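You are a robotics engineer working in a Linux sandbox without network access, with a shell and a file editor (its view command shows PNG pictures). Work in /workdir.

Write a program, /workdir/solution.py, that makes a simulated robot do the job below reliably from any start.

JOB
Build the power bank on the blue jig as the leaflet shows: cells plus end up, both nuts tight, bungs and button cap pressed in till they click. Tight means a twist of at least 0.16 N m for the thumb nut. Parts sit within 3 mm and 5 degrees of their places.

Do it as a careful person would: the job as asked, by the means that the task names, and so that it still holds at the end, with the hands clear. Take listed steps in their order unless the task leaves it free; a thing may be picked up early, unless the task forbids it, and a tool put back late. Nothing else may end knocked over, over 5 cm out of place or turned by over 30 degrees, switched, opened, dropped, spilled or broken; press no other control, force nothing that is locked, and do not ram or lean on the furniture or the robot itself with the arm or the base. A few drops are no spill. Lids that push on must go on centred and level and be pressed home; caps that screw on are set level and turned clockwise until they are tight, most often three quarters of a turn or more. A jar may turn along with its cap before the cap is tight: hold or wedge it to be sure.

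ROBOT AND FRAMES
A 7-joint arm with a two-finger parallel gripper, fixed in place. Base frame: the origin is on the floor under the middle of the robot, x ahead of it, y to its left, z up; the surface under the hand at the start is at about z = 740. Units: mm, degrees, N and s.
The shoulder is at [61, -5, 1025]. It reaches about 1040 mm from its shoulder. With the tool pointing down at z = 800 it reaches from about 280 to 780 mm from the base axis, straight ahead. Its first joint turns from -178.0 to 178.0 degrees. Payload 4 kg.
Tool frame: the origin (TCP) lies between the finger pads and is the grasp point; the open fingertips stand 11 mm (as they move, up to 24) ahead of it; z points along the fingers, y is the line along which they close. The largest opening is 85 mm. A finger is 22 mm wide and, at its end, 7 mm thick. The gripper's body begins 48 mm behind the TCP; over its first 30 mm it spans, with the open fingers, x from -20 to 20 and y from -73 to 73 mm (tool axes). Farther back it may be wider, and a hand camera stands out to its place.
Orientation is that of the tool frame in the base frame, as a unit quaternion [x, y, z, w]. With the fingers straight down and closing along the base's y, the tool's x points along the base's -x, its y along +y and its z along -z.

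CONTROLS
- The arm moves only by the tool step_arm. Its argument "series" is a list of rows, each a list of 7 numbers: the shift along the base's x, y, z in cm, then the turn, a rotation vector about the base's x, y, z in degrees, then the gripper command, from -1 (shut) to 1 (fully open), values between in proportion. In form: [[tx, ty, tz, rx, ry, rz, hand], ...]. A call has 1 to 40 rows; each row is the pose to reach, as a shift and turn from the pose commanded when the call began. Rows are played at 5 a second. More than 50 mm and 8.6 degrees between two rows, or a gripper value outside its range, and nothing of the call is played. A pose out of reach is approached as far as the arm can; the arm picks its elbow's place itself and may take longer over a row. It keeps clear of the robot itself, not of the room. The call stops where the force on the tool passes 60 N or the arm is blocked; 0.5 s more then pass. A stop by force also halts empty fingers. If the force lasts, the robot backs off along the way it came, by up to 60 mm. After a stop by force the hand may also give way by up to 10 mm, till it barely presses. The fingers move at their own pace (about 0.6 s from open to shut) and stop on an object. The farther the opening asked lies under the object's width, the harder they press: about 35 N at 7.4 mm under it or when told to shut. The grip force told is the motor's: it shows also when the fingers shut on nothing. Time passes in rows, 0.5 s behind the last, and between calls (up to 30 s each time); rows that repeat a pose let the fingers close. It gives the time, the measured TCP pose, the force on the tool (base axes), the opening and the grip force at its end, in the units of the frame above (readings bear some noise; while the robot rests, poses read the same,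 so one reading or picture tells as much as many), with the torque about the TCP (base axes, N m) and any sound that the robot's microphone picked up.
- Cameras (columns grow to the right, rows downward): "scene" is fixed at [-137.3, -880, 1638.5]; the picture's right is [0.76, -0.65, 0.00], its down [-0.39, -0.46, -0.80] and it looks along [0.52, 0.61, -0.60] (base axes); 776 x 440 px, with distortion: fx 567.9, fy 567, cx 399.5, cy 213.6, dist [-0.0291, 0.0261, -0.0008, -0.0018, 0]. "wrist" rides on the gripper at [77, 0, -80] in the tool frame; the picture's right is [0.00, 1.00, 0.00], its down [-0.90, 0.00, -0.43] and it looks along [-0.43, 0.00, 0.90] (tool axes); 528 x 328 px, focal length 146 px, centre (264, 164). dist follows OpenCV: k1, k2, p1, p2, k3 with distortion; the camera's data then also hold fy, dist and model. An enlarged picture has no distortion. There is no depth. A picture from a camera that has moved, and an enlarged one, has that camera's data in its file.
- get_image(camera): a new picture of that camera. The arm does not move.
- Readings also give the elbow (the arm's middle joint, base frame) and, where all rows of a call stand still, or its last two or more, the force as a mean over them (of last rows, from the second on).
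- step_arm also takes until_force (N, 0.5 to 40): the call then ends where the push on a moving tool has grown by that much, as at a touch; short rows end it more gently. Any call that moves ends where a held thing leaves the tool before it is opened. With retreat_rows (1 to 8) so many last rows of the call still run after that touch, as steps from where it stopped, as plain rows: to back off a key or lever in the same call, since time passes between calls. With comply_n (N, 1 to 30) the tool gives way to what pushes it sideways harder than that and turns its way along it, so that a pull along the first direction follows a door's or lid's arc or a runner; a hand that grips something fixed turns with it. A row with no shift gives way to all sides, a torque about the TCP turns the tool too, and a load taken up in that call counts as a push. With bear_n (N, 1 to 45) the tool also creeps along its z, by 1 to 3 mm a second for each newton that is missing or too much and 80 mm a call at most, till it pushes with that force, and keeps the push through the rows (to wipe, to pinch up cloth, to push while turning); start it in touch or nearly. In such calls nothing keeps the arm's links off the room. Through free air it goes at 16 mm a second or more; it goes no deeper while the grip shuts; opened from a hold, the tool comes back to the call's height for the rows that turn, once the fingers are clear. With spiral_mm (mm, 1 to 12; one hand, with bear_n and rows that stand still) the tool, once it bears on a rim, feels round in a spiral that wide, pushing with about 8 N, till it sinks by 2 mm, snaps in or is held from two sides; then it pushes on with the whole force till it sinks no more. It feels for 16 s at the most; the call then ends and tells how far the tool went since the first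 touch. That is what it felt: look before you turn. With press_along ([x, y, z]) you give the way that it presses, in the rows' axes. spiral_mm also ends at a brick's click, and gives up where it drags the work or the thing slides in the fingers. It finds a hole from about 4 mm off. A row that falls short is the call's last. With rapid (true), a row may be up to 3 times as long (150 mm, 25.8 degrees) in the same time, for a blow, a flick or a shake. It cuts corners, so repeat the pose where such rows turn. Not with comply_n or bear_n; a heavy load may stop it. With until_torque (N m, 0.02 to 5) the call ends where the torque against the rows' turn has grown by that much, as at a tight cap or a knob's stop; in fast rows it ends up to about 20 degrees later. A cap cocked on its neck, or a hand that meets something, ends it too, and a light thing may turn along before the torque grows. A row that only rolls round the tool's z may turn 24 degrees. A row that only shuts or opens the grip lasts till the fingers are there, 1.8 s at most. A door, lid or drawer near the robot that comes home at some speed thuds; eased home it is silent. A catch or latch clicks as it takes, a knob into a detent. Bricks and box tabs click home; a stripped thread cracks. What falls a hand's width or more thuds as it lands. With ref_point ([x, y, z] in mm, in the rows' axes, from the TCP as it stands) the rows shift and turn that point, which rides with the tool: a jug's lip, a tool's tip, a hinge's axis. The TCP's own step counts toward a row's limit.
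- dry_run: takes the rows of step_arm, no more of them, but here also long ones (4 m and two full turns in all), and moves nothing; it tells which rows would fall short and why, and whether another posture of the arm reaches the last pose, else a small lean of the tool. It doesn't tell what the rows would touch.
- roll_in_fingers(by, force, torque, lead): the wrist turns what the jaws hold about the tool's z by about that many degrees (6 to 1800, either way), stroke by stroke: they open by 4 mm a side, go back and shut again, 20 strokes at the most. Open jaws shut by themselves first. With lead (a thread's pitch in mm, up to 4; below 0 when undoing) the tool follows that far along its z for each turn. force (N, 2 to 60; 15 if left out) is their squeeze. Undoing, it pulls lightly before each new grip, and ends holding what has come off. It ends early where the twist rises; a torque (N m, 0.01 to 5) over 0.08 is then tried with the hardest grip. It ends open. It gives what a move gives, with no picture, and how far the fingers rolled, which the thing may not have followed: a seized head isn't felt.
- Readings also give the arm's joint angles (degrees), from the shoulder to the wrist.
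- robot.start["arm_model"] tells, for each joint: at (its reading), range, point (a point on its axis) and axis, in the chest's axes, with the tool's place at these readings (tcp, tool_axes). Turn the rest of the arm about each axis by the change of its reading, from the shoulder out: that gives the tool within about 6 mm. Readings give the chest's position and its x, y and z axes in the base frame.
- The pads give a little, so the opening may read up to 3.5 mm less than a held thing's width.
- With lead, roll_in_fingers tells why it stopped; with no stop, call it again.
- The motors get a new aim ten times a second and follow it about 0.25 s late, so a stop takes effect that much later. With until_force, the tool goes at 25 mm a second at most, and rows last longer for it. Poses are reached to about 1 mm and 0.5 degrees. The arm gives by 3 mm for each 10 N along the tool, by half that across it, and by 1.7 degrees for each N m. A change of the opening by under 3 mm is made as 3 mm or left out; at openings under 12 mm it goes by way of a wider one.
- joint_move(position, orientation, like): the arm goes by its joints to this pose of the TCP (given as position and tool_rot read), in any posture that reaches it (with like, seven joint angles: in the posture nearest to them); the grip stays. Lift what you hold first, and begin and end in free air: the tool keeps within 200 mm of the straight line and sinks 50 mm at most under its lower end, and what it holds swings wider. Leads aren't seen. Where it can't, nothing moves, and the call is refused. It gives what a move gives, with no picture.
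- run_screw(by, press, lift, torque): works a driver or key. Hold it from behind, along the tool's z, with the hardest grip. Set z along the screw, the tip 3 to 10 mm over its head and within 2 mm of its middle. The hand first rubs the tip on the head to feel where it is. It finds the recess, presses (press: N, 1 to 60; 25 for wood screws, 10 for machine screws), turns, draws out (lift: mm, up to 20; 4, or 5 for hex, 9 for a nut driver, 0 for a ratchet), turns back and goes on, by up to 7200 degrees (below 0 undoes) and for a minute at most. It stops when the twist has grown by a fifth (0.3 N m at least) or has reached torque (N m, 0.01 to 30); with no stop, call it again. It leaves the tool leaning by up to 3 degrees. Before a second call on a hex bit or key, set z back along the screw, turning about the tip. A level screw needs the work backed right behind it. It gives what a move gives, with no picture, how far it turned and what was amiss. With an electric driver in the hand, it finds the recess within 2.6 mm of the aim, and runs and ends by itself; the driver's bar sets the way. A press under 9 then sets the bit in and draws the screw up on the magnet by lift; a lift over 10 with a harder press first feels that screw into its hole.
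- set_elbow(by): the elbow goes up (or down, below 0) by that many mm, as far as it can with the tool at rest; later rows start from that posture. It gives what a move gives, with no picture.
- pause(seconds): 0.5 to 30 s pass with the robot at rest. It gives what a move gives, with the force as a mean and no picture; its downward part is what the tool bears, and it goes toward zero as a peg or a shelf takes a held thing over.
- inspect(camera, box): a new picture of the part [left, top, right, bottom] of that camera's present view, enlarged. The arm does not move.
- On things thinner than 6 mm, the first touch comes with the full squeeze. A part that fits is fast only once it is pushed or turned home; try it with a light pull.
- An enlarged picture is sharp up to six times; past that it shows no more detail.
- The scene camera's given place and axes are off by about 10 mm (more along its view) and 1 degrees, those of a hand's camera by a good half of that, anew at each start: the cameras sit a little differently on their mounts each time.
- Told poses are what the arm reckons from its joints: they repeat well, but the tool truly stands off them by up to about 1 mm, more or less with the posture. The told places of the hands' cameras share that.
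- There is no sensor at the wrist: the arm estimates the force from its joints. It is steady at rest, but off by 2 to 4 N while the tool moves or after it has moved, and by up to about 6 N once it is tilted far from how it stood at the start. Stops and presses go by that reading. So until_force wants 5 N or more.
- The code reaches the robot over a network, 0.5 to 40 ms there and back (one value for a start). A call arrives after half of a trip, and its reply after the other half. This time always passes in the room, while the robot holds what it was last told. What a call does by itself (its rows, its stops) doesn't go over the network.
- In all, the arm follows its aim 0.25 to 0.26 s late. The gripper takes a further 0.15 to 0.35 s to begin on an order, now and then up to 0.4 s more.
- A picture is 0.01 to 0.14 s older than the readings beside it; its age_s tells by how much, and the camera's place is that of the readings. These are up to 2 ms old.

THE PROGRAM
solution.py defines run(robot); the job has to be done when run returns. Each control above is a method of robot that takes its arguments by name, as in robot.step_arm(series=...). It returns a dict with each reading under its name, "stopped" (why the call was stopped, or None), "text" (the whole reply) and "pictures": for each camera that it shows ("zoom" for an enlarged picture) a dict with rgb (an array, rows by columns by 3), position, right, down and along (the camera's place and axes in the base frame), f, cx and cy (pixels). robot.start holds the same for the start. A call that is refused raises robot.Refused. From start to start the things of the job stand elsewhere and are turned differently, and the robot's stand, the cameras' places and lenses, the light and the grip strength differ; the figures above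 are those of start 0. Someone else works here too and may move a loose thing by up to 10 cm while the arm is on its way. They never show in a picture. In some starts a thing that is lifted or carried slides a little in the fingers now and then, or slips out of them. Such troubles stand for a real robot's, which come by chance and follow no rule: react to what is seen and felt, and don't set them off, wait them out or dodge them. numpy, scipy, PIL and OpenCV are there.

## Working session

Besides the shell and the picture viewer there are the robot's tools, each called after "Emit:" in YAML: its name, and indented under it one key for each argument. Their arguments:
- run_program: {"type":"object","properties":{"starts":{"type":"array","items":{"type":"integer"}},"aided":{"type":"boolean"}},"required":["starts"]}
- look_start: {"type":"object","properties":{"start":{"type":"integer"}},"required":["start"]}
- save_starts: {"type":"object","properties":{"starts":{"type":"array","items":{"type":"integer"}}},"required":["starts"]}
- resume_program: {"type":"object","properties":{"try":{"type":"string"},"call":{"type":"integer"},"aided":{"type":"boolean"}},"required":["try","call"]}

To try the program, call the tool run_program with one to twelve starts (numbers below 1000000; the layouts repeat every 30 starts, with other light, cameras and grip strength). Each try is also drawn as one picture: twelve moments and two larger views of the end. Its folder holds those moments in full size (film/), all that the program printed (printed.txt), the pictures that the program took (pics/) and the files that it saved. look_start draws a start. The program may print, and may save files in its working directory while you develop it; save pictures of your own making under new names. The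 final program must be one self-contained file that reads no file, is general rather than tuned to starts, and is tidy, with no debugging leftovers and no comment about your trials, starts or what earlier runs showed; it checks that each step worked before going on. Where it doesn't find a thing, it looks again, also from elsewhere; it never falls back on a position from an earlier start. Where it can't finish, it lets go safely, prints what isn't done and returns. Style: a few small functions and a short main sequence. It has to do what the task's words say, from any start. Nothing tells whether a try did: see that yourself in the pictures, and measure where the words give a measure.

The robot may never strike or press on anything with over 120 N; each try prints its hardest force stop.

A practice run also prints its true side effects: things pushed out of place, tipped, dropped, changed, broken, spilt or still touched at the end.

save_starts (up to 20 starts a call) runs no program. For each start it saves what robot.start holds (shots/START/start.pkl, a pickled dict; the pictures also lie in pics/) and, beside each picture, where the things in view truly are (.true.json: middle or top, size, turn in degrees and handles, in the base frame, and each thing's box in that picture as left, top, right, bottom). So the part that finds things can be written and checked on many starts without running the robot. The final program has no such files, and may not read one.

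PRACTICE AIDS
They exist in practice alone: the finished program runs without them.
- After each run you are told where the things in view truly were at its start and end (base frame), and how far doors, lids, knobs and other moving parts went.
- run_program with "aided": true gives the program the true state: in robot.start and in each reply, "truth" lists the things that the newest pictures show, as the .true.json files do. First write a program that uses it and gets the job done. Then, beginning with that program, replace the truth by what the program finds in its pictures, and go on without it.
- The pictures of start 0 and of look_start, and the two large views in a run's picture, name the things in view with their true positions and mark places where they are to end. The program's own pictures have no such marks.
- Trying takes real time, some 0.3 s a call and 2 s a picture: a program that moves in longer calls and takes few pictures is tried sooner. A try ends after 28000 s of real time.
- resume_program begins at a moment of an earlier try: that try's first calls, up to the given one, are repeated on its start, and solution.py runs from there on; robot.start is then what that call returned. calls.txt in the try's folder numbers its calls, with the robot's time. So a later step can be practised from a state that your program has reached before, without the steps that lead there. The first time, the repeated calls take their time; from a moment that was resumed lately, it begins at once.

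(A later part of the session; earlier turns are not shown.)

```bash
cd /workdir; sed -n 521,1060p final.py
```

```text
RIM, MARK, HOLE = range(3)


class Camera:
    """The hand camera, with its place on the hand and the colour that it gives the table."""

    def __init__(self, arm):
        self.arm, self.mount, self.white = arm, MOUNT, np.ones(3, np.float32)

    def look(self, point, width):
        """An enlarged picture that is about `width` mm wide at the point."""
        x, y, z = carry(inv(self.arm.pose @ self.mount), point)
        half = PICTURE / 2 * np.clip(width * FOCAL / z / PICTURE[0], 1 / 7, 1)
        middle = np.clip(PICTURE / 2 + FOCAL * np.array([x, y]) / z, half, PICTURE - half)
        box = np.r_[middle - half, middle + half].tolist()
        reply = self.arm.robot.inspect(camera="wrist", box=box)
        return View(self, reply["pictures"]["zoom"])

    def station(self, point, distance, turned=0, lean=0, aside=0):
        """A tool pose within reach that has the point in clear view, that far ahead and aside."""
        poses = []
        for more in range(-60, 51, 5):
            pose = tool_pose(point, bearing(point) + turned, lean)
            outward = frame(turn=(0, 0, bearing(point)))[:3, 1]
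            pose = nudged(pose, turn=-more * outward) @ frame((-70, aside, 80 - distance))
            poses.append((strain(pose) + abs(more) / 100, pose))
        return min(poses, key=lambda pair: pair[0])[1]


class View:
    """A picture with the pose of the tool that took it."""

    def __init__(self, camera, picture):
        self.camera, self.tones = camera, {}
        self.focal, self.centre = picture["f"], np.array([picture["cx"], picture["cy"]]) - 0.5
        self.rgb = cv2.GaussianBlur(picture["rgb"].astype(np.float32), (0, 0), 0.8)
        axes = np.array([picture["right"], picture["down"], picture["along"]]).T
        self.tool = frame(camera.arm.pose[:3, 3],
                          Rotation.from_matrix(axes @ MOUNT[:3, :3].T).as_rotvec(degrees=True))
        self.screens = [faces(carry(self.tool, list(product(*box.T))))
                        for box in hand_boxes(camera.arm.opening)[:9]]

    def behind(self, solids):
        """The same view, aware that these solids hide what is behind them."""
        view = copy(self)
        view.screens = self.screens[:9] + [faces(solid) for solid in solids]
        return view

    @property
    def eye(self):
        return self.tool @ self.camera.mount

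    def project(self, points):
        seen = carry(inv(self.eye), points)
        return seen[..., :2] / np.maximum(seen[..., 2:], 1) * self.focal + self.centre

    def scale(self, point):
        """Pixels to the mm at a point."""
        return self.focal / max(carry(inv(self.eye), point)[2], 1)

    def shows(self, points, margin=3):
        """Which of the points are in the picture and not hidden."""
        pixels, eye = self.project(points), self.eye[:3, 3]
        seen = (pixels > margin).all(1) & (pixels < PICTURE - 1 - margin).all(1)
        for planes in self.screens:
            slope = (points - eye) @ planes[:, :3].T + 1e-9
            cut = (0.2 - planes[:, :3] @ eye - planes[:, 3]) / slope
            enter, leave = np.where(slope < 0, cut, 0).max(1), np.where(slope > 0, cut, 1).min(1)
            seen &= enter > np.minimum(leave, 0.99)
        return seen

    def tone(self, kind):
        """How much each pixel has the colour of this kind."""
        if kind.colour not in self.tones:
            blown = ((self.rgb.max(2) > 245) & (self.rgb.min(2) > 185))[..., None]
            self.tones[kind.colour] = kind.colour(np.where(blown, 1.3, self.rgb / self.camera.white))
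        return self.tones[kind.colour]

    def outline(self, kind, pose, count):
        """Points on the model's edges, their normals in the picture, and the sorts of edge."""
        loops, rims, eye = [], len(kind.bodies), carry(inv(pose), self.eye[:3, 3])
        for k, points in enumerate(kind.bodies + kind.marks + kind.holes):
            pixels = self.project(carry(pose, points)).astype(np.float32)
            if len(points) > 28 or facing(points, eye) > 0.31:
                hull = cv2.convexHull(pixels, returnPoints=False)[:, 0]
                hull = np.r_[hull, hull[0]]
                steps = np.diff(pixels[hull], axis=0)
                sides = np.maximum(norm(steps, axis=1), 1e-6)
                sort = RIM if k < rims else MARK if k < rims + len(kind.marks) else HOLE
                loops.append((points[hull], pixels[hull[1:]], sides,
                              steps[:, ::-1] * (1, -1) / sides[:, None], sort))
        gap = sum(loop[2].sum() for loop in loops) / count
        found = []
        for k, (points, _, sides, normals, sort) in enumerate(loops):
            ends = np.r_[0, np.cumsum(sides)]
            number = max(int(ends[-1] / gap * (2 if sort == HOLE else 1)), 6)
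            along = (np.arange(number) + 0.5) * ends[-1] / number
            side = np.searchsorted(ends, along) - 1
            share = ((along - ends[side]) / sides[side])[:, None]
            spots = points[side] * (1 - share) + points[side + 1] * share
            keep = np.ones(number, bool)
            for _, corners, _, outward, _ in (loops[:k] + loops[k + 1:rims]) * (sort == RIM):
                offsets = self.project(carry(pose, spots))[:, None] - corners
                keep &= (offsets * outward).sum(2).max(1) > -0.5
            found.append((spots[keep], normals[side][keep], np.full(keep.sum(), sort)))
        return [np.concatenate(column) for column in zip(*found)]

    def edges(self, kind, pose, reach):
        """Pairs points of the model with the picture's edges up to `reach` pixels from them."""
        points, normals, sort = self.outline(kind, pose, 160)
        seen = self.shows(carry(pose, points))
        points, normals, sort = points[seen], normals[seen], sort[seen]
        pixels = self.project(carry(pose, points))
        if not len(points):
            return points, pixels, normals, np.zeros(0)
        offsets = np.arange(-int(2 * reach) - 5, int(2 * reach) + 6) / 2
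        line = (pixels[:, None] + offsets[:, None] * normals[:, None]).astype(np.float32)
        colours = sample(self.rgb, line)
        slope = norm(colours[:, 5:-3] - colours[:, 3:-5], axis=2)
        weight = slope / (slope + 0.05 * colours[:, 4:-4].mean(2) + 2)
        aside = (normals[:, None, ::-1] * (0.75, -0.75)).astype(np.float32)
        across = norm(sample(self.rgb, line + aside) - sample(self.rgb, line - aside), axis=2)
        weight /= 1 + (across[:, 4:-4] / (slope + 1e-3)) ** 2
        weight[sort == HOLE] *= (colours[:, 5:-3] > colours[:, 3:-5]).mean(2)[sort == HOLE]
        if kind.colour:
            tone = sample(self.tone(kind), line)
            weight[sort == RIM] *= np.clip(2 * (tone[:, :-8] - tone[:, 8:]), 0.25, 1)[sort == RIM]
        offsets = offsets[5:-5]
        before, peak, after = slope[:, :-2], slope[:, 1:-1], slope[:, 2:]
        weight = weight[:, 1:-1] * ((peak >= before) & (peak > after))
        best = np.arange(len(points)), np.argmax(
            weight * np.sqrt(peak) * np.exp(-(offsets / reach) ** 2), axis=1)
        fine = (before - after)[best] / np.minimum((before - 2 * peak + after)[best], -1e-6)
        pixels += (offsets[best[1]] + np.clip(fine, -1, 1) / 4)[:, None] * normals
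        return points, pixels, normals, weight[best]

    def evidence(self, kind, shrink):
        """For 16 ways of the normal, maps of the edges of each sort."""
        def small(picture):
            return cv2.resize(picture, None, fx=shrink, fy=shrink, interpolation=cv2.INTER_AREA)

        def slopes(picture):
            return [cv2.Sobel(picture, -1, x, 1 - x) / 8 for x in (1, 0)]

        rgb = small(self.rgb)
        across, down = slopes(rgb / (cv2.blur(rgb.mean(2), (3, 3))[..., None] + 40)
                              * np.float32(0.25) + np.log(rgb + 20) * np.float32(0.75))
        xx, xy, yy = (across * across).sum(2), (across * down).sum(2), (down * down).sum(2)
        strength = np.sqrt(xx + yy)
        tone = slopes(small(self.tone(kind))) if kind.colour else None
        maps = np.zeros((3, 16, *strength.shape), np.float32)
        for way in range(16):
            c, s = np.float32(np.cos(way * np.pi / 8)), np.float32(np.sin(way * np.pi / 8))
            share = (c * c * xx + 2 * c * s * xy + s * s * yy) / (xx + yy + 1e-9)
            edge = share ** 3 * strength / (strength + 0.06)
            gate = np.clip(-6 * (c * tone[0] + s * tone[1]), 0.25, 1) if tone else 1
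            rising = c * across[..., 1] + s * down[..., 1] > 0
            for sort, layer in ((RIM, edge * gate), (MARK, edge), (HOLE, edge * rising)):
                maps[sort, way] = cv2.GaussianBlur(layer, (3, 3), 0)
        return np.pad(maps, ((0, 0), (0, 0), (1, 1), (1, 1)), constant_values=0.12)


def sample(picture, places):
    return cv2.remap(picture, places, None, cv2.INTER_LINEAR, borderMode=cv2.BORDER_REPLICATE)


# ---------------------------------------------------------------- finding and measuring things

RESTING = (20, 20, 1.0, 0.5, 0.5, 20)  # how far a pose may be off: shifts, then turns
TIPPED = (20, 20, 5, 20, 20, 20)
LEVEL = (20, 20, 0.01, 0.01, 0.01, 20)


def adjust(kind, views, place, slack, reaches):
    """Finds the numbers for which the pose `place(numbers)` best fits the pictures' edges."""
    numbers, firmness = np.zeros(len(slack)), np.diag(1 / np.square(slack))
    for reach in reaches:
        pairs = [(view, *view.edges(kind, place(numbers), reach)) for view in views]

        def misses(values):
            pose = place(values)
            return np.concatenate([((view.project(carry(pose, points)) - pixels) * normals).sum(1)
                                   for view, points, pixels, normals, _ in pairs])

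        weight = np.concatenate([pair[-1] for pair in pairs]) ** 2
        miss = misses(numbers)
        slope = np.array([misses(numbers + 0.01 * unit) - miss for unit in np.eye(len(slack))]) * 100
        change = np.zeros(len(slack))
        for _ in range(5):
            trust = weight / (1 + (3 * (miss + change @ slope) / reach) ** 2) / reach
            change = -np.linalg.solve(slope * trust @ slope.T + firmness,
                                      slope @ (trust * miss) + firmness @ numbers)
        numbers = numbers + change
    return place(numbers)


def rate(kind, pose, views):
    """How well the pictures bear out the model's outline on all of its sides, from 0 to 1.
    Each picture may be a little off, as the arm's poses are."""
    borne, wanted = np.zeros(8), np.zeros(8)
    for view in views:
        reach = max(1.5, 0.6 * view.scale(pose[:3, 3]))
        own = adjust(kind, [view], lambda numbers: nudged(pose, view.eye[:3, :2] @ numbers),
                     (0.2, 0.2), (2 * reach, reach)[:2 * len(views) - 2])
        points, pixels, normals, weight = view.edges(kind, own, reach)
        miss = ((view.project(carry(own, points)) - pixels) * normals).sum(1)
        sides = np.cos(np.radians(heading(normals)[:, None] - np.arange(0, 360, 45))).clip(0) ** 4
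        borne += weight * np.exp(-(miss / reach) ** 2) @ sides
        wanted += sides.sum(0)
    return np.exp(np.log((borne + 0.25) / (wanted + 1) + 0.04).mean())


def fit(thing, views, slack=RESTING, off=2.0, axes=np.eye(3)):
    """The thing moved onto its edges from up to `off` mm away; the slack is along `axes`."""
    kind, pivot = thing.kind, thing.pose @ frame(thing.kind.middle)

    def place(numbers):
        return nudged(pivot, axes @ numbers[:3], axes @ numbers[3:]) @ frame(-kind.middle)

    widest = max(2.5, off * max(view.scale(thing.middle) for view in views))
    pose = adjust(kind, views, place, slack, np.geomspace(widest, max(1.5, widest / 6), 5))
    return Thing(kind, pose, rate(kind, pose, views))


def scan(kind, views, poses, shifts, step):
    """Scores every pose at every shift, coarsely."""
    middle = carry(poses[0], kind.middle)
    scores = np.zeros((len(poses), len(shifts)))
    for view in views:
        shrink = min(1.0, 1.2 / step / view.scale(middle))
        maps = view.evidence(kind, shrink)
        moves = view.project(middle + shifts) - view.project(middle)
        for score, pose in zip(scores, poses):
            points, normals, sort = view.outline(kind, pose, 48)
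            at = np.rint((view.project(carry(pose, points)) + moves[:, None] + 0.5) * shrink + 0.5)
            at = np.clip(at, 0, np.array(maps.shape[:1:-1]) - 1).astype(int)
            way = np.rint(heading(normals) / 22.5).astype(int) % 16
            share = 1 / np.sqrt(((normals @ normals.T) ** 4).sum(1))
            score += np.sqrt(maps[sort, way, at[..., 1], at[..., 0]]) @ share / share.sum() / len(views)
    return scores ** 2


def search(kind, views, spot, span, floors, tries=3, leaning=False):
    """The likeliest way for a thing of this kind to rest within `span` mm of the spot."""
    step, poses = span / 10, []
    for rest, period in kind.rests(leaning):
        length = np.ptp(carry(rest, kind.corners), axis=0)[:2].max()
        yaws = np.linspace(0, period, int(np.radians(period) * length / step / 3.5) + 1, False)
        poses += [frame((*spot[:2], floors[0]), (0, 0, yaw)) @ rest for yaw in yaws
                  if kind is not LEAFLET or abs(yaw - 90) < 40]
    grid = np.linspace(-span, span, 21)
    shifts = np.array(list(product(np.subtract(floors, floors[0]), grid, grid)))[:, ::-1]
    scores = scan(kind, views, poses, shifts, step).reshape(len(poses), len(floors), -1)
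    tops, picks = scores.max(2), []
    for k, level in zip(*np.unravel_index(np.argsort(-tops, axis=None), tops.shape)):
        pose = nudged(poses[k], shifts[level * scores.shape[2] + scores[k, level].argmax()])
        if len(picks) == tries * len(floors) or tops[k, level] < 0.7 * tops.max():
            break
        if all(level != other or norm(turn_between(pose, near)) > 25 for other, near in picks):
            picks.append((level, pose))
    slack = TIPPED if leaning else LEVEL if kind in (TRAY, RACK) else RESTING
    return best_of(fit(Thing(kind, pose), views, slack, 2 * step + leaning) for _, pose in picks)


def best_of(things):
    return max(things, key=lambda thing: thing.score, default=None)


def right_way_up(thing, views):
    """Above 0 if the pictures show the thing's badge where its pose has it, below 0 if they show it
    where it would be with the thing turned over."""
    kind, vote = thing.kind, 0
    for view, spin, (flip, sign) in product(views, (0, 180), ((np.eye(4), 1), (kind.flip, -1))):
        points = carry(thing.pose @ flip @ frame(turn=UP * spin), kind.badge)
        tones = sample(view.tone(kind), view.project(points)[None].astype(np.float32))[0]
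        vote += sign * max(facing(points, view.eye[:3, 3]) - 0.1, 0) * (0.5 - tones) @ view.shows(points)
    return vote / len(kind.badge)


def measure(guess, views, floors):
    """How a thing near the guess rests, whether flat on a floor or leaning on something.
    Where the pictures don't tell its top from its underside, it keeps those of the guess."""
    kind, spot, span = guess.kind, guess.middle, 7 + 0.05 * max(guess.kind.size)
    flat = search(kind, views, spot, span, floors, 4)
    flat = best_of(fit(start, views) for start in (*flat.shifts(), guess.levelled()))
    tipped = [fit(flat, views, TIPPED, 3)]
    if flat.score < 0.65 and kind.size[0] < 30:
        tipped += [search(kind, views, spot, span, floors[:1], 8, leaning=True)]
    elif flat.score < 0.55:
        tipped += [fit(start, views, TIPPED, 6) for start in flat.tilts()]
    tipped = fit(best_of(tipped), views, TIPPED, 2)
    flat = best_of([flat, fit(tipped.levelled(), views)])
    best = tipped if tipped.score > flat.score + 0.05 else flat
    belief = 0.03 * best.pose[:3, 2] @ (guess.pose[:3, 2] + 0.8 * UP)
    if kind in (NUT, LID) and belief < 0 or kind.badge is not None and belief + right_way_up(best, views) < 0:
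        best.pose = best.pose @ kind.flip
    return best


def hints(kind, view, z, known):
    """How much each pixel suggests a thing of this kind, outside of the known solids."""
    if kind.colour in (None, pale):
        size = int(26 * view.focal / (view.eye[2, 3] - z)) | 1
        light, window = np.log(view.rgb[..., 1] + 20), np.ones((size, size), np.uint8)
        picture = 3 * (cv2.morphologyEx(light, cv2.MORPH_CLOSE, window)
                       - cv2.morphologyEx(light, cv2.MORPH_OPEN, window))
    else:
        picture = view.tone(kind) ** 2
    for solid in known:
        pixels = cv2.convexHull(view.project(solid).clip(-9999, 9999).astype(np.int32))
        cv2.fillConvexPoly(picture, pixels, 0)
        cv2.polylines(picture, [pixels], True, 0, 5)
    return np.minimum(picture, 1)


def spots(kind, views, area, z, known):
    """Places in the area (least and greatest x, y) where such a thing may be, the likeliest first."""
    corner, size = area[0], ((area[1] - area[0]) / 2).astype(int)
    total, cover = np.zeros((2, size[1], size[0]), np.float32)
    for view in views:
        lens = np.array([[view.focal, 0, view.centre[0]], [0, view.focal, view.centre[1]], [0, 0, 1]])
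        warp = lens @ inv(view.eye)[:3] @ [[2, 0, corner[0]], [0, 2, corner[1]], [0, 0, z], [0, 0, 1]]
        picture = hints(kind, view, z, known)
        for layer, source in ((total, picture), (cover, np.ones_like(picture))):
            layer += cv2.warpPerspective(source, warp, tuple(map(int, size)),
                                         flags=cv2.INTER_LINEAR | cv2.WARP_INVERSE_MAP)
    radius = max(kind.size[:2]) / 4
    heat = cv2.GaussianBlur(total / np.maximum(cover, 1), (0, 0), radius * 0.6)
    least = 0.02 * kind.size[1] / kind.size[0]
    while heat.max() > max(least, 0):
        _, top, _, at = cv2.minMaxLoc(heat)
        least = max(least, top * 0.08)
        cv2.circle(heat, at, int(radius * 1.5) + 2, 0, -1)
        yield np.r_[corner + 2 * np.array(at), z]


def calibrate(camera, jig, views, play):
    """Corrects the camera's place on the hand from views of the jig, whose height is known.
    The camera may turn about the TCP, and shift by about `play` mm."""
    def place(numbers):
        camera.mount = frame(numbers[4:7], numbers[7:]) @ mount
        return frame(jig.pose[:3, 3] + numbers[:3], UP * (heading(jig.pose[:3, 0]) + numbers[3]))

    mount, slack = camera.mount, (20, 20, 0.01, 5, play, play, play, 1, 1, 1)
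    pose = adjust(JIG, views, place, slack, np.geomspace(4 + 4.5 * play, 1.5, 10))
    return Thing(JIG, pose, rate(JIG, pose, views))


def align(camera, view):
    """Shifts the camera's place on the hand so that it sees the open fingers where they are."""
    fingers, view.screens = Thing(FINGERS, view.tool), []
    for off in (3, 0.5):
        fingers = fit(fingers, [view], (5, 5, 5, 0.01, 0.01, 0.01), off)
    camera.mount = inv(fingers.pose) @ view.eye
    return fingers


# ---------------------------------------------------------------- the bench

TABLE = np.array([(-345.0, -615.0), (440.0, 615.0)])  # its corners, from the jig that is fixed on it
TALLEST = 135.0


class Relief:
    """The height of the table, the walls and some solids, each grown by a margin."""

    def __init__(self, bench, solids, margin):
        self.corner = bench.area[0] - 200
        self.heights = np.full(np.ptp(TABLE, axis=0).astype(int) + 210, bench.table, np.float32)
        self.heights[-10:] = self.heights[:, -10:] = bench.table + 2000
        for solid in sorted(solids, key=lambda solid: solid[:, 2].max()):
            outline = np.rint(16 * (solid[:, :2] - self.corner)[:, ::-1]).astype(np.int32)
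            cv2.fillConvexPoly(self.heights, cv2.convexHull(outline), solid[:, 2].max(), shift=4)
        window = cv2.getStructuringElement(cv2.MORPH_ELLIPSE, (2 * margin + 1,) * 2)
        self.heights = cv2.dilate(self.heights, window)

    def depth(self, points):
        """How far each point lies under the surface."""
        at = (points[..., :2] - self.corner + 0.5).astype(int).clip(0, np.array(self.heights.shape) - 1)
        return self.heights[at[..., 0], at[..., 1]] - points[..., 2]


class Bench:
    """What is known of the table and the things on it."""

    def __init__(self, arm):
        self.arm, self.camera = arm, Camera(arm)
        self.table, self.things, self.jig, self.area = 740.0, [], None, None
        self.misses = []    # the tool's poses in grips that came to nothing
        self.fallen = set()  # the kinds of the parts that slipped out of the fingers

    def others(self, thing=None):
        return [other for other in self.things if other is not thing]

    def built(self, kind):
        return [thing for thing in self.things if thing.kind is kind and thing.seated]

    def loose(self, near):
        """The parts that aren't built in yet, by their distance from a point."""
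        return sorted((thing for thing in self.things if thing.kind.loose and not thing.seated),
                      key=lambda thing: norm((thing.middle - near)[:2]))

    def relief(self, margin, without=None, more=()):
        solids = [solid for thing in self.others(without) for solid in thing.solids()]
        return Relief(self, solids + list(more), margin)

    def travel(self, goal, load=np.zeros((0, 3)), opening=None):
        """Goes to a pose with the hand, and the load's points in it, passing above everything;
        tells whether it got there."""
        points = np.vstack([hand_points(int(self.arm.asked)), load])
        return self.arm.travel(goal, points, self.table + TALLEST + 15, opening)

    def glance(self, point, distance, width, turned=0, lean=0, aside=0):
        """A picture of a point from as near to that distance as the things around it allow."""
        pose = self.camera.station(point, distance, turned, lean, aside)
        if self.things:
            relief = self.relief(12)
            for farther in range(0, 200, 20):
                pose = self.camera.station(point, distance + farther, turned, lean, aside)
                if relief.depth(carry(pose, hand_points(int(WIDEST)))).max() < -20:
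                    break
            else:
                pose = self.camera.station(point, distance + 100, 0, 35)
        self.travel(pose)
        return self.camera.look(point, width)

    def around(self, point, distance, width):
        """Pictures of a point from the left, from the front and from the right."""
        return [self.glance(point, distance + more, width, 0, lean, aside * distance)
                for more, lean, aside in ((0, 10, 0.9), (30, 35, 0), (0, 10, -0.9))]

    def find_jig(self):
        """Finds the jig, and with it the table and the camera's true place on the hand."""
        for y in (0, 250, -250):
            spot = np.array([550, y, self.table])
            view = self.glance(spot, 380, 800)
            self.camera.white = np.median(view.rgb[:200].reshape(-1, 3), axis=0)
            area = spot[:2] + np.array([(-250, -400), (200, 400)])
            found = [search(JIG, [view], at, 50, [self.table])
                     for at in islice(spots(JIG, [view], area, self.table + 12, []), 4)]
            jig = best_of(found)
            if jig and jig.score > 0.3:
                views = [self.glance(jig.middle, 245, 420, turned, 10) for turned in (100, -100)]
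                views += self.around(jig.middle, 270, 340)
                close = self.camera.look(self.arm.pose[:3, 3], 130)
                jig.pose[2, 3] = self.touch(np.r_[jig.middle[:2], self.table + 12]) - 12
                jig = calibrate(self.camera, jig, views + [view], 8)
                fingers = align(self.camera, close)
                self.jig = calibrate(self.camera, jig, views + [view], 0.01)
                if min(self.jig.score, fingers.score) > 0.4:
                    self.table, self.things, self.jig.seated = self.jig.pose[2, 3], [self.jig], True
                    self.area = self.jig.middle[:2] + TABLE
                    return
        raise Trouble("the jig was not found")

    def touch(self, point):
        """The height of the surface near a point, as the shut fingers feel it."""
        tool = tool_pose(point + UP * fingertips(0), 0)
        self.travel(nudged(tool, 15 * UP), opening=0)
        height = self.arm.lower(tool, 4, 0, -4, -8)
        self.arm.move(nudged(tool, 40 * UP))
        self.arm.move(opening=WIDEST)
        return point[2] + height

    def survey(self, lean=0):
        """Pictures of the whole table."""
        places = [self.jig.pose[:3, 3] + (x, y, 0) for k, y in enumerate(range(-460, 461, 230))
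                  for x in (-190, 30, 250)[::(-1) ** k]]
        return [self.glance(place, 370, 545, -bearing(place), lean) for place in places]

    def floors(self, kind, spot):
        """The heights at which a thing near this spot could rest."""
        levels, doubt = {0}, kind.size[1] / 2 + 10
        for thing in self.things if kind.loose else ():
            if thing.gap(spot) < doubt:
                levels |= set(thing.kind.floors or [round(thing.top - self.table)] * thing.seated)
            if thing.gap(spot) < -2 * doubt and thing.kind.floors:
                levels -= {0}
        return self.table + np.array(sorted(levels))

    def buried(self, thing, guess=None):
        """Whether a find lies within something else, so that it can't be real."""
        return self.relief(0, guess).depth(thing.middle) > min(1.5, 0.1 * min(thing.kind.size))

    def discover(self, kind, views, on_things=False):
        """Things of this kind that the pictures seem to show and that are new, the best first;
        if asked, also those that lie on things among which they are hard to make out."""
        plain, known = kind.colour in (None, pale), []
        for thing in self.things:
            if thing.kind.colour is kind.colour or not (on_things or thing.kind in (JIG, TRAY, RACK)):
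                known += thing.solids()
            elif plain and not on_things:
                known += thing.solids()[thing.kind is TRAY:]
        limit, found, distinct = (50 if plain else 4 * kind.count) * (1 + on_things), [], []
        for spot in islice(spots(kind, views, self.area, self.table + kind.middle[2] + 3, known), limit):
            near = [view for view in views if view.shows(spot[None], -0.2 * kind.size[0])[0]]
            if near:
                found.append(search(kind, near, spot, 8 + 0.18 * max(kind.size), self.floors(kind, spot), 2))
        for thing in sorted(found, key=lambda thing: -thing.score):
            if all(norm((thing.middle - other.middle)[:2]) > 0.9 * kind.size[1] for other in distinct
                   ) and not self.buried(thing):
                distinct.append(thing)
        return distinct

    def take_stock(self, views):
        """Finds anew everything that isn't built in; returns the doubtful finds."""
        self.camera.white = np.median([view.rgb[::8, ::8] for view in views], axis=(0, 1, 2))
        self.things, doubtful = [thing for thing in self.things if thing.seated], []
        for kind in (LEAFLET, TRAY, RACK, SLEEVE, BAR, BOARD, CRADLE, LID, CELL, PILLAR, BUNG, CAP,
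                     NUT, SPACER):
            wanted = kind.count - len(self.built(kind))
            found = self.discover(kind, views) if wanted else []
            likely = [thing for thing in found[:wanted] if thing.score > 0.2]
            self.things += likely
            doubtful += found[len(likely):wanted + 4]
        return doubtful

    def near(self, thing):
        """The solids that may hide some of a thing."""
        return [solid for other in self.others(thing) for solid in other.solids()
                if solid[:, 2].max() > thing.bottom + 4 and norm(solid.mean(0) - thing.middle) < 300]

    def watch(self, thing):
        """A picture of a thing from where the hand is."""
        corners, eye = carry(thing.pose, thing.kind.corners), (self.arm.pose @ self.camera.mount)[:3, 3]
        middle = np.average(corners, axis=0, weights=1 / norm(corners - eye, axis=1))
        view = self.camera.look(middle, 45 + 1.5 * max(thing.kind.size))
        return view.behind(self.near(thing) + thing.solids()[len(thing.kind.bodies):])

    def examine(self, thing):
        """Looks closely at a thing and measures how it rests; the score tells if it is there."""
        size = max(thing.kind.size)
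        views = [view.behind(self.near(thing))
                 for view in self.around(thing.middle, 190 + 0.3 * size, 60 + 1.7 * size)]
        return measure(thing, views, self.floors(thing.kind, thing.middle))

    def leads(self, kind, near):
        """Guesses at a part, each with the score that proves it: where such a part was last
        seen, round about there, and wherever a new survey suggests one."""
        for thing in self.loose(near):
```

```bash
cd /workdir; sed -n 1061,1641p final.py
```

```text
            if thing.kind is kind:
                if thing.score:
                    yield thing, 0.4
                self.things.remove(thing)
                views = self.around(thing.middle, 330, 520)
                for on_things in (False, True):
                    for other in self.discover(kind, views, on_things)[:3]:
                        if other.score > 0.15 + 0.07 * on_things:
                            yield other, 0.4 + 0.05 * on_things
        for lean, least in ((15, 0.4), (-15, 0.36), (0, 0.32)):
            views = self.survey(lean)
            doubtful = self.take_stock(views)
            yield from ((thing, least) for thing in self.loose(near) + doubtful if thing.kind is kind)
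            yield from ((thing, least) for thing in self.discover(kind, views, True)[:4])

    def locate(self, kind, near):
        """A loose part of this kind, freshly measured, or None; those near a point are tried first."""
        for guess, least in self.leads(kind, near):
            seen = self.examine(guess)
            if seen.score > least + 0.2 * self.buried(seen, guess):
                self.things = self.others(guess) + [seen]
                return seen
        return None

    def free_spots(self, thing):
        """Clear places on the table that the arm reaches well, the best first."""
        relief, half = self.relief(0, thing), thing.kind.size[0] / 2
        room = [cv2.distanceTransform((relief.heights < self.table + over).astype(np.uint8), cv2.DIST_L2, 5)
                for over in (1, 30)]
        places = np.dstack(np.indices(relief.heights.shape)) + relief.corner
        worth = (3 * np.minimum(room[0], 45 + half) + np.minimum(room[1], 120 + half)
                 - 0.5 * abs(norm(places - SHOULDER[:2], axis=2) - 450))
        worth[((places < self.area[0] + 70 + half) | (places > self.area[1] - 150)).any(2)] = -np.inf
        for _ in range(3):
            spot = places.reshape(-1, 2)[worth.argmax()]
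            worth[norm(places - spot, axis=2) < 120] = -np.inf
            yield np.r_[spot, self.table]


# ---------------------------------------------------------------- choosing a grip

WALL, ENTRY = 2.0, 20.0  # a lying sleeve is taken by its end wall, with a finger reaching into it
END, SWIVEL = 66, 75     # a flat part is turned over by its end, which swivels in the fingers
PIVOT = frame((END, 0, 0), (0, -SWIVEL, 0)) @ frame((-END, 0, 0))


@dataclass
class Plan:
    cost: float
    width: float
    play: float        # how much wider than the part the fingers open
    grasp: np.ndarray  # the tool as it takes the part
    held: np.ndarray   # the part in the tool frame
    goal: np.ndarray   # where the part is to go
    drop: float        # how far above that the fingers have to let go


def pinches(kind, moving_only):
    """Ways to pinch a part: a frame at the top of the line of contact with y across the part,
    the width there, the line's length, how far beside the line a pad still holds, and a cost."""
    width, low, high = kind.grip
    if kind is CRADLE and moving_only:
        return [(frame((RODS[0], 0, z), UP * yaw), 5, 30, -1, abs(yaw - 90) / 90) for z in (115, 75)
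                for yaw in range(0, 180, 30)] + [(frame((0, -13, 12), ON_SIDE), 24, 26, 1, 0)]
    if kind.size[0] > 100:
        ways = [(frame((x, 0, high)), width, high - low, 1, x / 40)
                for x in [0, 19, 45] + [END] * moving_only]
        ways += [(frame((SLOTS[0], 0, 12)), PORT, 10, 3, 4)] * (kind is BOARD)
    else:
        ways = [(frame(UP * high), width, high - low, 1.5 if kind.period else -1, 0)]
        ways += [(frame(UP * high, UP * 90), kind.size[0], high - low, 3, 0.5)] * bool(kind.period)
        ways += [(frame((5, 0, high)), width, high - low, 1.5, 1)] * bool(kind.period and moving_only)
    if not moving_only:
        return ways
    ways += [(frame((78, 0, high), UP * 90), WALL, 0, 0, 6)] * (kind is SLEEVE)
    flip = frame(UP * (low + high), OVER)
    ways += [(flip @ pinch, *rest) for pinch, *rest in ways if not kind.flips and rest[0] != PORT]
    if kind is BOARD:
        ways += [(frame((x, -12, high / 2), ON_SIDE), high, 12, 1.5, 1.5) for x in (-END, END)]
    elif kind is not SLEEVE:
        ways += [(frame(kind.middle + 9 * UP), width, 18, -1, 0.5)] * (high - low > 30)
        ways += [(frame(kind.middle, ON_SIDE) @ frame(2 * UP), kind.size[2], 4, 1.5, 1.5)]
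    return ways


def holds(width, length, beside, slant):
    """Shifts of the slanted tool from a pinch's frame, each with a cost, the cheapest first."""
    if width == WALL:
        return [(0, (slant / 16, 0, -19.4 - ENTRY))] * (abs(slant) == 45)
    line, found = np.linspace(0, length, 40), []
    for aside, back in product((0, 2, -2, 4, -4, 6, -6, 8, -8), (26, 21, 17, 14, 11, 9.5, 8, 7, 6, 5, 4, 3)):
        across = aside - line * np.sin(np.radians(slant))
        behind = back - line * np.cos(np.radians(slant))
        inside = np.minimum(11 - abs(across), np.minimum(behind, 36 - behind)) + beside
        firmness = min(1, np.clip(inside / 4, 0, 1).mean() * max(1, length / 18))
        if firmness > 0.12:
            found.append((4 * (1 - firmness) + abs(aside) / 8 + back / 200,
                          (-aside, 0, back - fingertips(width))))
    return sorted(found)


def awkward(tools):
    """What it costs to point the fingers as these poses do."""
    lean, roll = np.degrees(np.arccos(np.clip(-tools[:, 2, 2], -1, 1))), abs(tools[:, 2, 1])
    return np.where((lean > 62) | (roll > 0.6), np.inf, (lean / 42) ** 2 + 3 * roll)


def easiest(tools, extra, width, part, reliefs, drop, most):
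    """Of these tool poses the one with most room, if it costs under `most`: its cost, its index,
    the fingers' play, and how far it has to stay up. The camera should see the point `part`."""
    load, sight = strain(tools), np.linspace([*MOUNT[:3, 3], 1], [*part, 1], 30)[:-6]
    hidden = reliefs[1].depth(np.einsum("kij,nj->kni", tools, sight)) > 0
    costs = (extra + awkward(tools) + np.where(load < 1, 2 * load, np.inf) + abs(twist(tools)) / 400
             + 3 * hidden.mean(1))
    best = None
    for k, play in product(np.argsort(costs)[:24], (11, 6)):
        cost = costs[k] + (11 - play) / 5
        if cost < most:
            points = hand_points(width, width + play)
            if reliefs[0].depth(carry(tools[k], points[:900:3])).max() > drop:
                continue
            body, points = points[:, 2] < -135, carry(tools[k], points)
            depth = max(reliefs[0].depth(points).max(), reliefs[1].depth(points[body]).max()) + 0.7
            rise = max(0, depth)
            cost += rise / 6 + np.mean(reliefs[1].depth(points + rise * UP) > 0) * 12
            if depth <= drop and cost < most:
                most, best = cost, (cost, k, play, rise)
    return best


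def plan_grip(bench, thing, goals, steepest, drop, moving_only=False):
    """The best way to take a thing so that it can be let go at one of the goals, or None."""
    kind, twins = thing.kind, thing.kind.twins()
    slim = np.maximum(1 - 5 / np.array(kind.size), 0.1)
    own = [carry(thing.pose, kind.middle + slim * (body - kind.middle))
           for body in kind.bodies if kind is not BOARD]
    own += thing.solids()[len(kind.bodies):] * (not moving_only)
    there = bench.relief(1, thing), bench.relief(6, thing)
    here = bench.relief(1, thing, own), there[1]
    ends = np.array([goal @ twin for goal in goals for twin in twins])
    slants = [slant for slant in (*range(-90, 91, 10), -45, 45) if abs(slant) <= steepest]
    ways, best = [], Plan(30, *[None] * 6)
    for (pinch, width, length, beside, fee), slant in product(pinches(kind, moving_only), slants):
        rolls = ((0, 9, -9, 17, -17, 25, -25) if kind is SLEEVE and moving_only and width > WALL
                 else (0, 38, -38) if width < WALL else (0,))
        starts = np.array([thing.pose @ twin @ pinch @ frame(-6 * UP, (roll, 0, 0))
                           @ frame(6 * UP) @ inv(pinch) for roll in rolls for twin in twins])
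        tool, fee = pinch @ tool_pose((0, 0, 0), 0, slant), fee + abs(slant) / 25 * (not moving_only)
        least = awkward(starts @ tool).min() + awkward(ends @ tool).min()
        fees = np.repeat(np.abs(rolls) / 5, len(twins))
        ways += [(least + fee + cost, fee + cost, width, starts, fees, tool @ frame(shift))
                 for cost, shift in holds(width, length, beside, slant) * bool(least < 30)]
    for least, cost, width, starts, fees, tool in sorted(ways, key=lambda way: way[0]):
        if least > best.cost - 0.2:
            break
        grasps = starts @ tool
        for miss in bench.misses:
            fees = fees + 2 * (abs(grasps - miss) < (0.3, 0.3, 0.3, 20)).all((1, 2))
        part, most, spread = inv(tool)[:3, 3], best.cost - cost, 10 * (width < WALL)
        take = easiest(grasps, fees, width + spread, part, here, 0, most)
        leave = take and easiest(ends @ tool, 0, width, part, there, drop, most - take[0])
        if leave:
            best = Plan(cost + take[0] + leave[0], width, (take[2] + spread, leave[2]),
                        grasps[take[1]], inv(tool), ends[leave[1]], leave[3])
    return best if best.width else None


def plan_move(bench, thing):
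    """A plan to move a thing to a clear spot: upright, or else so that it is nearer to being set up."""
    def goals(turn, yaws):
        return [frame(spot, UP * (bearing(spot) + yaw)) @ kind.resting(turn)
                for spot in spots for yaw in yaws]

    def set_up(thing):
        plan = plan_grip(bench, thing, goals((0, 0, 0), range(0, kind.period or 1, 30)), 90, 0.5, True)
        if plan or kind not in FLAT:
            return plan
        if thing.pose[2, 2] > -0.7:
            return plan_grip(bench, thing, goals((55, 0, 0), range(0, 360, 90)), 90, 3, True)
        on_end = [goal @ PIVOT for goal in goals((0, 0, 0), range(0, 360, 20))]
        return plan_grip(bench, thing, on_end, 90, 20, True)

    @lru_cache
    def lying():
        poses = goals(kind.tumbles[0], (45, 90, 135) if kind in (CRADLE, *FLAT) else (0, 180))
        return [pose for pose in poses if set_up(Thing(kind, pose))] or poses

    def advance(thing):
        return set_up(thing) or plan_grip(bench, thing, lying(), 90, 5, True)

    kind, spots = thing.kind, list(bench.free_spots(thing))
    plan = advance(thing)
    if plan:
        return plan
    same_side = goals(turn_between(np.eye(4), thing.levelled().pose), range(0, 360, 60))
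    plan = plan_grip(bench, thing, same_side, 90, 3, True)
    better = (plan_grip(bench, thing, [goal], 90, 3, True)
              for goal in same_side if advance(Thing(kind, goal)))
    return plan and next(filter(None, better), plan)


def plan_shove(bench, thing):
    """Where to put the shut fingers beside a thing, and how to push so that it gets more room."""
    points, room = carry(thing.pose, thing.kind.corners), thing.top - thing.bottom - 3
    tight, wide, full = bench.relief(0, thing), bench.relief(25, thing), bench.relief(1)
    inward, steps, options = next(bench.free_spots(thing)) - thing.middle, np.arange(0, 91, 10), []
    tilts = [(25, 0), (-25, 0), *product((0, 45, -45), (0, 35, -35))]
    for yaw, turned, (lean, roll) in product(range(0, 360, 15), range(0, 360, 90), tilts):
        way = carry(frame(turn=UP * yaw), (1, 0, 0))
        tool = tool_pose(thing.middle, yaw + turned, lean) @ frame(turn=(roll, 0, 0))
        tool = tool @ frame((-lean / 9, 0, -fingertips(0)))
        tips = carry(tool, list(product((-11, 11), (-7, 7), (fingertips(0), fingertips(0) - room))))
        tool = nudged(tool, way * (min(points @ way) - max(tips @ way) - 6)
                      + UP * (thing.bottom - min(tips[:, 2])))
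        hand, shifts = carry(tool, hand_points(0)[::5]), steps[:, None, None] * way
        rise, stuck = full.depth(hand).max() + 1, np.mean(tight.depth(points + shifts) > 4, axis=1)
        free = np.cumprod((stuck < stuck[0] + 0.15) & (tight.depth(hand + shifts).max(1) < max(rise, 0) + 1))
        costs = np.where(free & (steps > 10), 8 * np.mean(wide.depth(points + shifts) > 4, axis=1)
                         + 20 * stuck + abs(steps - 40) / 25, np.inf)
        options.append((tool, (steps[costs.argmin()] + 6) * way,
                        costs.min() + angle(way, inward) / 60 + 30 * (rise > room)))
    tools, ways, costs = map(np.array, zip(*options))
    best = easiest(tools, costs, 0, (0, 0, 20), (full, bench.relief(6, thing)), room, 30)
    if not best:
        raise Trouble(f"there is no way to get at the {thing.kind.name}")
    return nudged(tools[best[1]], UP * (best[3] + 1)), ways[best[1]]


# ---------------------------------------------------------------- handling parts

@dataclass
class Seat:
    """Where parts of a kind go; heights are those of their underside above the cradle's."""
    kind: Kind
    places: tuple      # along the cradle
    level: float       # when it is home
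    mouth: float       # when it starts to go in
    guide: Kind        # what the camera aims it by
    fasten: object     # how it is put in
    steepest: int = 50  # how far the fingers may slant to it
    drop: float = 0.5  # how far it may slide home by itself; below 0, room to press it farther

    @property
    def depth(self):
        return self.mouth - self.level


def take(bench, thing, plan):
    """Picks a thing up, after a last look from just above it."""
    arm = bench.arm
    if not bench.travel(reachable(nudged(plan.grasp, 30 * UP)), opening=plan.width + plan.play[0]):
        raise Trouble(f"the {thing.kind.name} was out of reach")
    seen = fit(thing, [bench.watch(thing)], (3, 3, 0.2, 0.1, 0.1, 3), 3)
    if seen.score < 0.25 or norm(seen.middle - thing.middle) > 4:
        raise Trouble(f"the {thing.kind.name} has moved")
    grasp = seen.pose @ inv(thing.pose) @ plan.grasp
    arm.move(nudged(grasp, 22 * UP))
    if arm.lower(grasp, 0, force=8) > 1.5:
        raise Trouble(f"the fingers met something by the {thing.kind.name}")
    if plan.width == WALL and arm.move(grasp @ frame(UP * ENTRY), step=3, until_force=8):
        arm.move(grasp)
        raise Trouble("the finger did not get into the sleeve")
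    arm.move(opening=plan.width - 9, rest=3)
    if not arm.gripping or not -4 < arm.opening - plan.width < 1.5:
        arm.move(opening=plan.width + plan.play[0], rest=3)
        arm.move(grasp)
        raise Trouble(f"the {thing.kind.name} was not gripped")
    thing.held = nudged(plan.held, shift_between(arm.pose, grasp) @ grasp[:3, :3] * (1, 0, 1))
    arm.go(nudged(arm.aim, 22 * UP), step=6, rest=0)


def in_hand(bench, thing, held):
    """Measures how far the held thing has slid from where it was gripped; returns the picture."""
    arm = bench.arm
    thing.pose, axes = arm.pose @ held, arm.pose[:3, :3]
    view, sideways = bench.watch(thing), np.cross(axes[:, 1], UP)
    seen = fit(thing, [view], (0.7, 0.3, 0.7, 0.1, 0.3, 0.1), 1.5, axes)
    slid = best_of(fit(Thing(thing.kind, nudged(start.pose, -sunk * UP)), [view], (1, 0.3, 4, 0.1, 8, 0.1),
                       4, np.c_[sideways, axes[:, 1], np.cross(sideways, axes[:, 1])])
                   for start in thing.shifts() for sunk in range(0, 21, 5))
    if slid.score > seen.score + (0.12 if seen.score > 0.3 and thing.kind.size[0] < 100 else 0.05):
        seen = slid
    if not arm.gripping or seen.score < 0.25 and thing.kind in (CELL, PILLAR):
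        raise Trouble(f"the {thing.kind.name} has slipped in the fingers")
    if seen.score > 0.2:
        thing.pose, thing.held = seen.pose, inv(arm.pose) @ seen.pose
    return view


def bring(bench, thing, goal):
    """Carries the held thing to a pose, with a look at it on the way down and another there."""
    held, load = thing.held, np.vstack(Thing(thing.kind, thing.held).solids())
    if not bench.travel(reachable(nudged(goal @ inv(held), 55 * UP)), load):
        raise Trouble(f"the place for the {thing.kind.name} was out of reach")
    in_hand(bench, thing, held)
    bench.arm.go(goal @ inv(thing.held), step=20)
    return in_hand(bench, thing, held)


def let_go(arm, thing, plan):
    thing.pose, thing.held = arm.pose @ thing.held, None
    arm.move(opening=plan.width + plan.play[1], rest=3)
    if plan.width == WALL:
        arm.move(arm.aim @ frame(-UP * ENTRY), step=5)
    arm.move(nudged(arm.aim, 30 * (UP - arm.aim[2, 1] * arm.aim[:3, 1])), step=8)


def set_down(bench, thing, plan):
    """Puts the held thing down on the table. One that is being turned over is stood on its
    far end and lowered in an arc."""
    arm, flat = bench.arm, plan.goal @ inv(PIVOT)
    swivel = SWIVEL * (thing.kind in FLAT and flat[2, 2] > 0.99)
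    arc = [(thing.kind.size[0] / 2 + END) * carry(frame(turn=(0, -turn, 0)), (1, 0, 0))
           for turn in np.linspace(swivel, 0, 16)]
    arc = [flat[:3, :3] @ (point - arc[-1]) for point in arc]
    bring(bench, thing, nudged(plan.goal, arc[0] + 12 * UP))
    tool = plan.goal @ inv(thing.held)
    arm.go(*(nudged(tool, point + 2 * UP) for point in arc if point[2] > plan.drop + 4),
           nudged(tool, UP * (plan.drop + 6)), step=10)
    arm.move(nudged(tool, UP * (arm.lower(tool, plan.drop + 1, -6) + 0.3)))
    let_go(arm, thing, plan)
    thing.pose = flat if swivel else thing.pose


def recover(bench, thing, plan):
    """Frees the hand after a failed step; what it still holds is put down again."""
    arm = bench.arm
    if thing.held is not None and arm.gripping:
        if thing.kind in FLAT:
            plan.goal = plan.grasp @ plan.held
        else:
            spot, was = next(bench.free_spots(thing)), plan.goal[:3, 3]
            plan.goal = nudged(plan.goal, spot - was, UP * (bearing(spot) - bearing(was)))
            plan.goal[2, 3] += bench.table - Thing(thing.kind, plan.goal).bottom
        with suppress(Trouble):
            return set_down(bench, thing, plan)
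    if thing.held is not None and arm.gripping:
        arm.lower(arm.aim, bench.table - Thing(thing.kind, arm.pose @ thing.held).bottom)
        return let_go(arm, thing, plan)
    if thing.held is not None:
        thing.pose, thing.held, thing.score = frame((*(arm.pose @ thing.held)[:2, 3], bench.table)), None, 0
        bench.fallen.add(thing.kind)
    arm.move(reachable(nudged(arm.aim, 30 * UP)), step=8)


@contextmanager
def holding(bench, thing, plan):
    """Takes a thing for the steps that follow, and frees the hand if one of them fails."""
    try:
        take(bench, thing, plan)
        yield
    except (Trouble, bench.arm.robot.Refused):
        bench.misses.append(plan.grasp)
        recover(bench, thing, plan)
        raise


def shove(bench, thing):
    """Pushes a thing toward the open with the shut fingers."""
    tool, way = plan_shove(bench, thing)
    if not bench.travel(reachable(nudged(tool, 30 * UP)), opening=0):
        raise Trouble(f"the {thing.kind.name} was out of reach")
    if bench.arm.lower(tool, 0) < 1.5:
        bench.arm.move(nudged(tool, way), step=5, until_force=12)
    bench.arm.move(nudged(bench.arm.aim, 30 * UP - way / 10), step=8)
    thing.pose = nudged(thing.pose, shift_between(tool, bench.arm.pose) * (0.8, 0.8, 0))


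def make_way(bench, thing):
    """Makes a thing easier to grip: moves it, or else a thing in the way, or else shoves it."""
    for other in bench.loose(thing.middle):
        if other.gap(thing.middle) < 35 + other.top - bench.table:
            other = thing if other is thing else bench.locate(other.kind, other.middle)
            plan = other and plan_move(bench, other)
            if plan:
                with holding(bench, other, plan):
                    return set_down(bench, other, plan)
    return shove(bench, thing)


# ---------------------------------------------------------------- building

def aim(bench, thing, plan, seat):
    """Brings the part over its seat; returns the tool's pose with the part home."""
    over, long = UP * (seat.depth + 8), seat.guide is ROD and thing.kind.size[0] > 100
    view = bring(bench, thing, nudged(plan.goal, over + 30 * long * plan.goal[:3, 1]))
    if seat.guide is ROD:
        along = bench.built(CRADLE)[0].pose[:3, 0]
        places = [plan.goal[:3, 3] - UP * seat.level + x * long * along for x in RODS]
        guide = Thing(ROD, frame(min(places, key=lambda place: norm(place - view.eye[:3, 3]))))
    else:
        guide = next(other for other in bench.things if other.kind is seat.guide)
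    hiders = [solid for other in (thing, *bench.built(LID), *bench.built(SLEEVE)) for solid in other.solids()]
    view = view.behind(hiders if seat.guide is ROD else bench.near(guide))
    seen = fit(guide, [view], (0.7, 0.7, 0.1, 0.01, 0.01, 0.01), 2)
    tool = nudged(plan.goal, (seen.middle - guide.middle) * (seen.score > 0.3)) @ inv(thing.held)
    bench.arm.move(nudged(tool, over - 3 * UP), step=10, rest=2)
    return tool


def feel_in(arm, tool, mouth, end, enough):
    """Lowers a part through the mouth of its seat toward `end`, and tries again round about
    while it is held up higher than `enough`; returns the height at which it ended."""
    height, jams = arm.lower(tool, mouth, end), 0
    for k in range(30):
        if enough <= height < mouth - 4:
            height = arm.lower(nudged(tool, shift_between(tool, arm.aim) * (1, 1, 0)), end, force=14)
            jams += 1
        if not arm.gripping or jams > 3:
            break
        if height < enough:
            return height
        beside = nudged(tool, carry(frame(turn=UP * 137.5 * k), (0.42 * np.sqrt(k + 1), 0, 0)))
        arm.move(nudged(arm.aim, 2 * UP), nudged(beside, UP * (height + 2)), rest=0)
        height = arm.lower(beside, height, end)
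    raise Trouble("the part did not go in")


def slide_in(arm, part, plan, seat, tool):
    """Lowers a part home. A sleeve that binds is left to slide on by itself, as pulling it off
    would lift the work."""
    try:
        feel_in(arm, tool, seat.depth, plan.drop if plan.drop > 0.5 else -3, seat.drop + 3)
    except Trouble:
        if part.kind is not SLEEVE or shift_between(tool, arm.pose)[2] > 70:
            raise


def screw_on(arm, part, plan, seat, tool):
    """Slips a nut over the rod's tip and turns it until it is down and stays tight."""
    height, rolled = feel_in(arm, tool, seat.depth, 0, seat.depth - 3.5), []
    if height < 2:
        part.held, plan.goal = part.held @ NUT.flip, plan.goal @ NUT.flip
        raise Trouble("it found no thread, so it is upside down")
    width = NUT.grip[0]
    place = np.r_[(arm.pose @ part.held)[:2, 3], plan.goal[2, 3] + fingertips(width) + 2.5]
    for _ in range(8):
        height = max(0, min(height, 5 - PITCH * sum(rolled) / 360))
        arm.move(opening=width + 9, rest=3)
        arm.move(tool_pose(place + UP * height, heading(arm.pose[:3, 0])), step=3, until_force=8)
        reply = arm.note(arm.robot.roll_in_fingers(by=1800, force=15, torque=0.25, lead=PITCH))
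        arm.asked, rolled = arm.opening, rolled + [reply["fingers rolled"]]
        if "torque asked" in (reply["stopped"] or "") and rolled[-1] < 30 and sum(rolled) > 1000:
            return
    raise Trouble("the nut did not get tight")


def press_in(arm, part, plan, seat, tool):
    """Sets a stem into its hole and presses until it clicks: in the grip, else with the fingertips."""
    arm.sounds.clear()
    for _ in range(3):
        arm.move(nudged(arm.aim, 2 * UP), nudged(tool, UP * (seat.depth + 4)), step=3)
        arm.lower(tool, seat.depth, -1)
        arm.move(rest=10, bear_n=35, spiral_mm=3, press_along=[0, 0, -1])
        if "snap" in str(arm.sounds):
            return
        if arm.gripping and shift_between(tool, arm.pose)[2] < seat.depth - 4:
            break
    else:
        raise Trouble("the part did not go in")
    tool = arm.pose
    arm.move(opening=arm.opening + 10, rest=3)
    arm.move(nudged(tool, 20 * UP), step=8)
    arm.move(opening=0, rest=3)
    arm.lower(tool, 7, 3, -2)
    arm.move(rest=15, bear_n=45)
    arm.move(nudged(tool, 15 * UP), step=8)
    if "snap" not in str(arm.sounds):
        print(f"No click was heard from the {part.kind.name}.")


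SEATS = (Seat(CRADLE, (0,), 0, 9, JIG, slide_in),
         Seat(CELL, POCKETS, 5, 24, CRADLE, slide_in, steepest=30, drop=8),
         Seat(PILLAR, RODS, 24, 120, ROD, slide_in, steepest=30, drop=25),
         Seat(BAR, (0,), 70, 120, ROD, slide_in),
         Seat(SPACER, RODS, 79, 120, ROD, slide_in, drop=25),
         Seat(BOARD, (0,), 88, 120, ROD, slide_in),
         Seat(SLEEVE, (0,), 10, 120, ROD, slide_in),
         Seat(LID, (0,), 101, 120, ROD, slide_in),
         Seat(NUT, RODS, 109, 120, ROD, screw_on, steepest=0),
         Seat(CAP, (0,), 102.5, 109, LID, press_in, steepest=0, drop=-2.3),
         Seat(BUNG, SLOTS, 102, 109, LID, press_in, steepest=0, drop=-2.3))


def in_place(bench, thing, least):
    """Whether a part sits at its pose; if in doubt, it is looked at from round about."""
    seen = fit(thing, [bench.watch(thing)], (1, 1, 1, 0.1, 0.1, 1))
    if seen.score > least + 0.17 and seen.matches(thing.pose):
        return True
    views = [view.behind(bench.near(thing))
             for view in bench.around(thing.middle, 230, 60 + 1.5 * max(thing.kind.size))]
    seen = fit(thing, views, (1, 1, 1, 0.1, 0.1, 1))
    rival = measure(thing, views, bench.floors(thing.kind, thing.middle))
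    return seen.score > max(least, 0 if rival.matches(thing.pose) else rival.score - 0.05)


def put_in(bench, part, seat, goal):
    """Builds a part in at the goal and returns it. If it can't be gripped for that, makes way for it."""
    if seat.fasten is slide_in and part.matches(goal):
        part.pose, part.seated = goal, True
        return part
    plan = plan_grip(bench, part, [goal], seat.steepest, seat.drop)
    if not plan:
        return make_way(bench, part)
    try:
        with holding(bench, part, plan):
            seat.fasten(bench.arm, part, plan, seat, aim(bench, part, plan, seat))
            let_go(bench.arm, part, plan)
    except Trouble:
        if part.score or part.gap(goal[:3, 3]) > 0 or seat.fasten is not slide_in:
            raise
    part.pose = goal
    part.seated = bool(in_place(bench, part, 0.25 if part.score else 0.42))
    if not part.seated:
        raise Trouble("it is not in its place")
    return part


def try_slot(bench, bung, seat, goal):
    """Lowers a bung lightly toward the goal and puts it aside; returns whether it sank in."""
    plan, sank = plan_grip(bench, bung, [goal], seat.steepest, seat.drop), False
    if not plan:
        return make_way(bench, bung)
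    with holding(bench, bung, plan):
        tool = aim(bench, bung, plan, seat)
        with suppress(Trouble):
            sank = bool(feel_in(bench.arm, tool, seat.depth, 0, 3) < 3)
    recover(bench, bung, plan)
    return sank


def persist(step, bench, seat, goal):
    """Finds a part for the seat and tries the step with it, again and again until it has a result."""
    part = None
    for _ in range(25):
        try:
            part = bench.locate(seat.kind, part.middle if part else SHOULDER)
            if not part:
                break
            result = step(bench, part, seat, goal)
            if result is not None:
                return result
        except (Trouble, bench.arm.robot.Refused) as trouble:
            print(f"{seat.kind.name}: {trouble}; trying again")
    raise Trouble(f"a {seat.kind.name} could not be built in")


def check_lid(bench, lid, seat, base):
    """A lid that has fallen may be upside down without looking so. Then a bung meets no catch
    in its slot, and the lid is taken off and turned over."""
    bungs, goal = SEATS[-1], lid.pose
    while LID in bench.fallen:
        bench.fallen.remove(LID)
        if persist(try_slot, bench, bungs, base @ frame((SLOTS[0], 0, bungs.level))):
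            lid.pose, lid.seated = goal @ LID.flip, False
            lid = persist(put_in, bench, seat, goal)


def build(bench):
    for seat in SEATS:
        for x in seat.places[len(bench.built(seat.kind)):]:
            base = bench.built(CRADLE)[0].pose if bench.built(CRADLE) else bench.jig.pose @ frame((0, 0, 12))
            thing = persist(put_in, bench, seat, base @ frame((x, 0, seat.level)))
            if seat.kind is CRADLE:
                thing.pose = fit(thing, bench.around(thing.middle, 230, 260), (2, 2, 0.1, 0.01, 0.01, 1)).pose
            elif seat.kind is LID:
                check_lid(bench, thing, seat, base)


def run(robot):
    arm = Arm(robot)
    bench = Bench(arm)
    try:
        bench.find_jig()
        bench.take_stock(bench.survey())
        build(bench)
        print("The power bank is built.")
    except (Trouble, robot.Refused) as trouble:
        missing = [seat.kind.name for seat in SEATS if len(bench.built(seat.kind)) < len(seat.places)]
        print(f"Not done: {trouble}. Still missing: {', '.join(missing)}.")
    arm.move(reachable(nudged(arm.aim, 100 * UP)))
```

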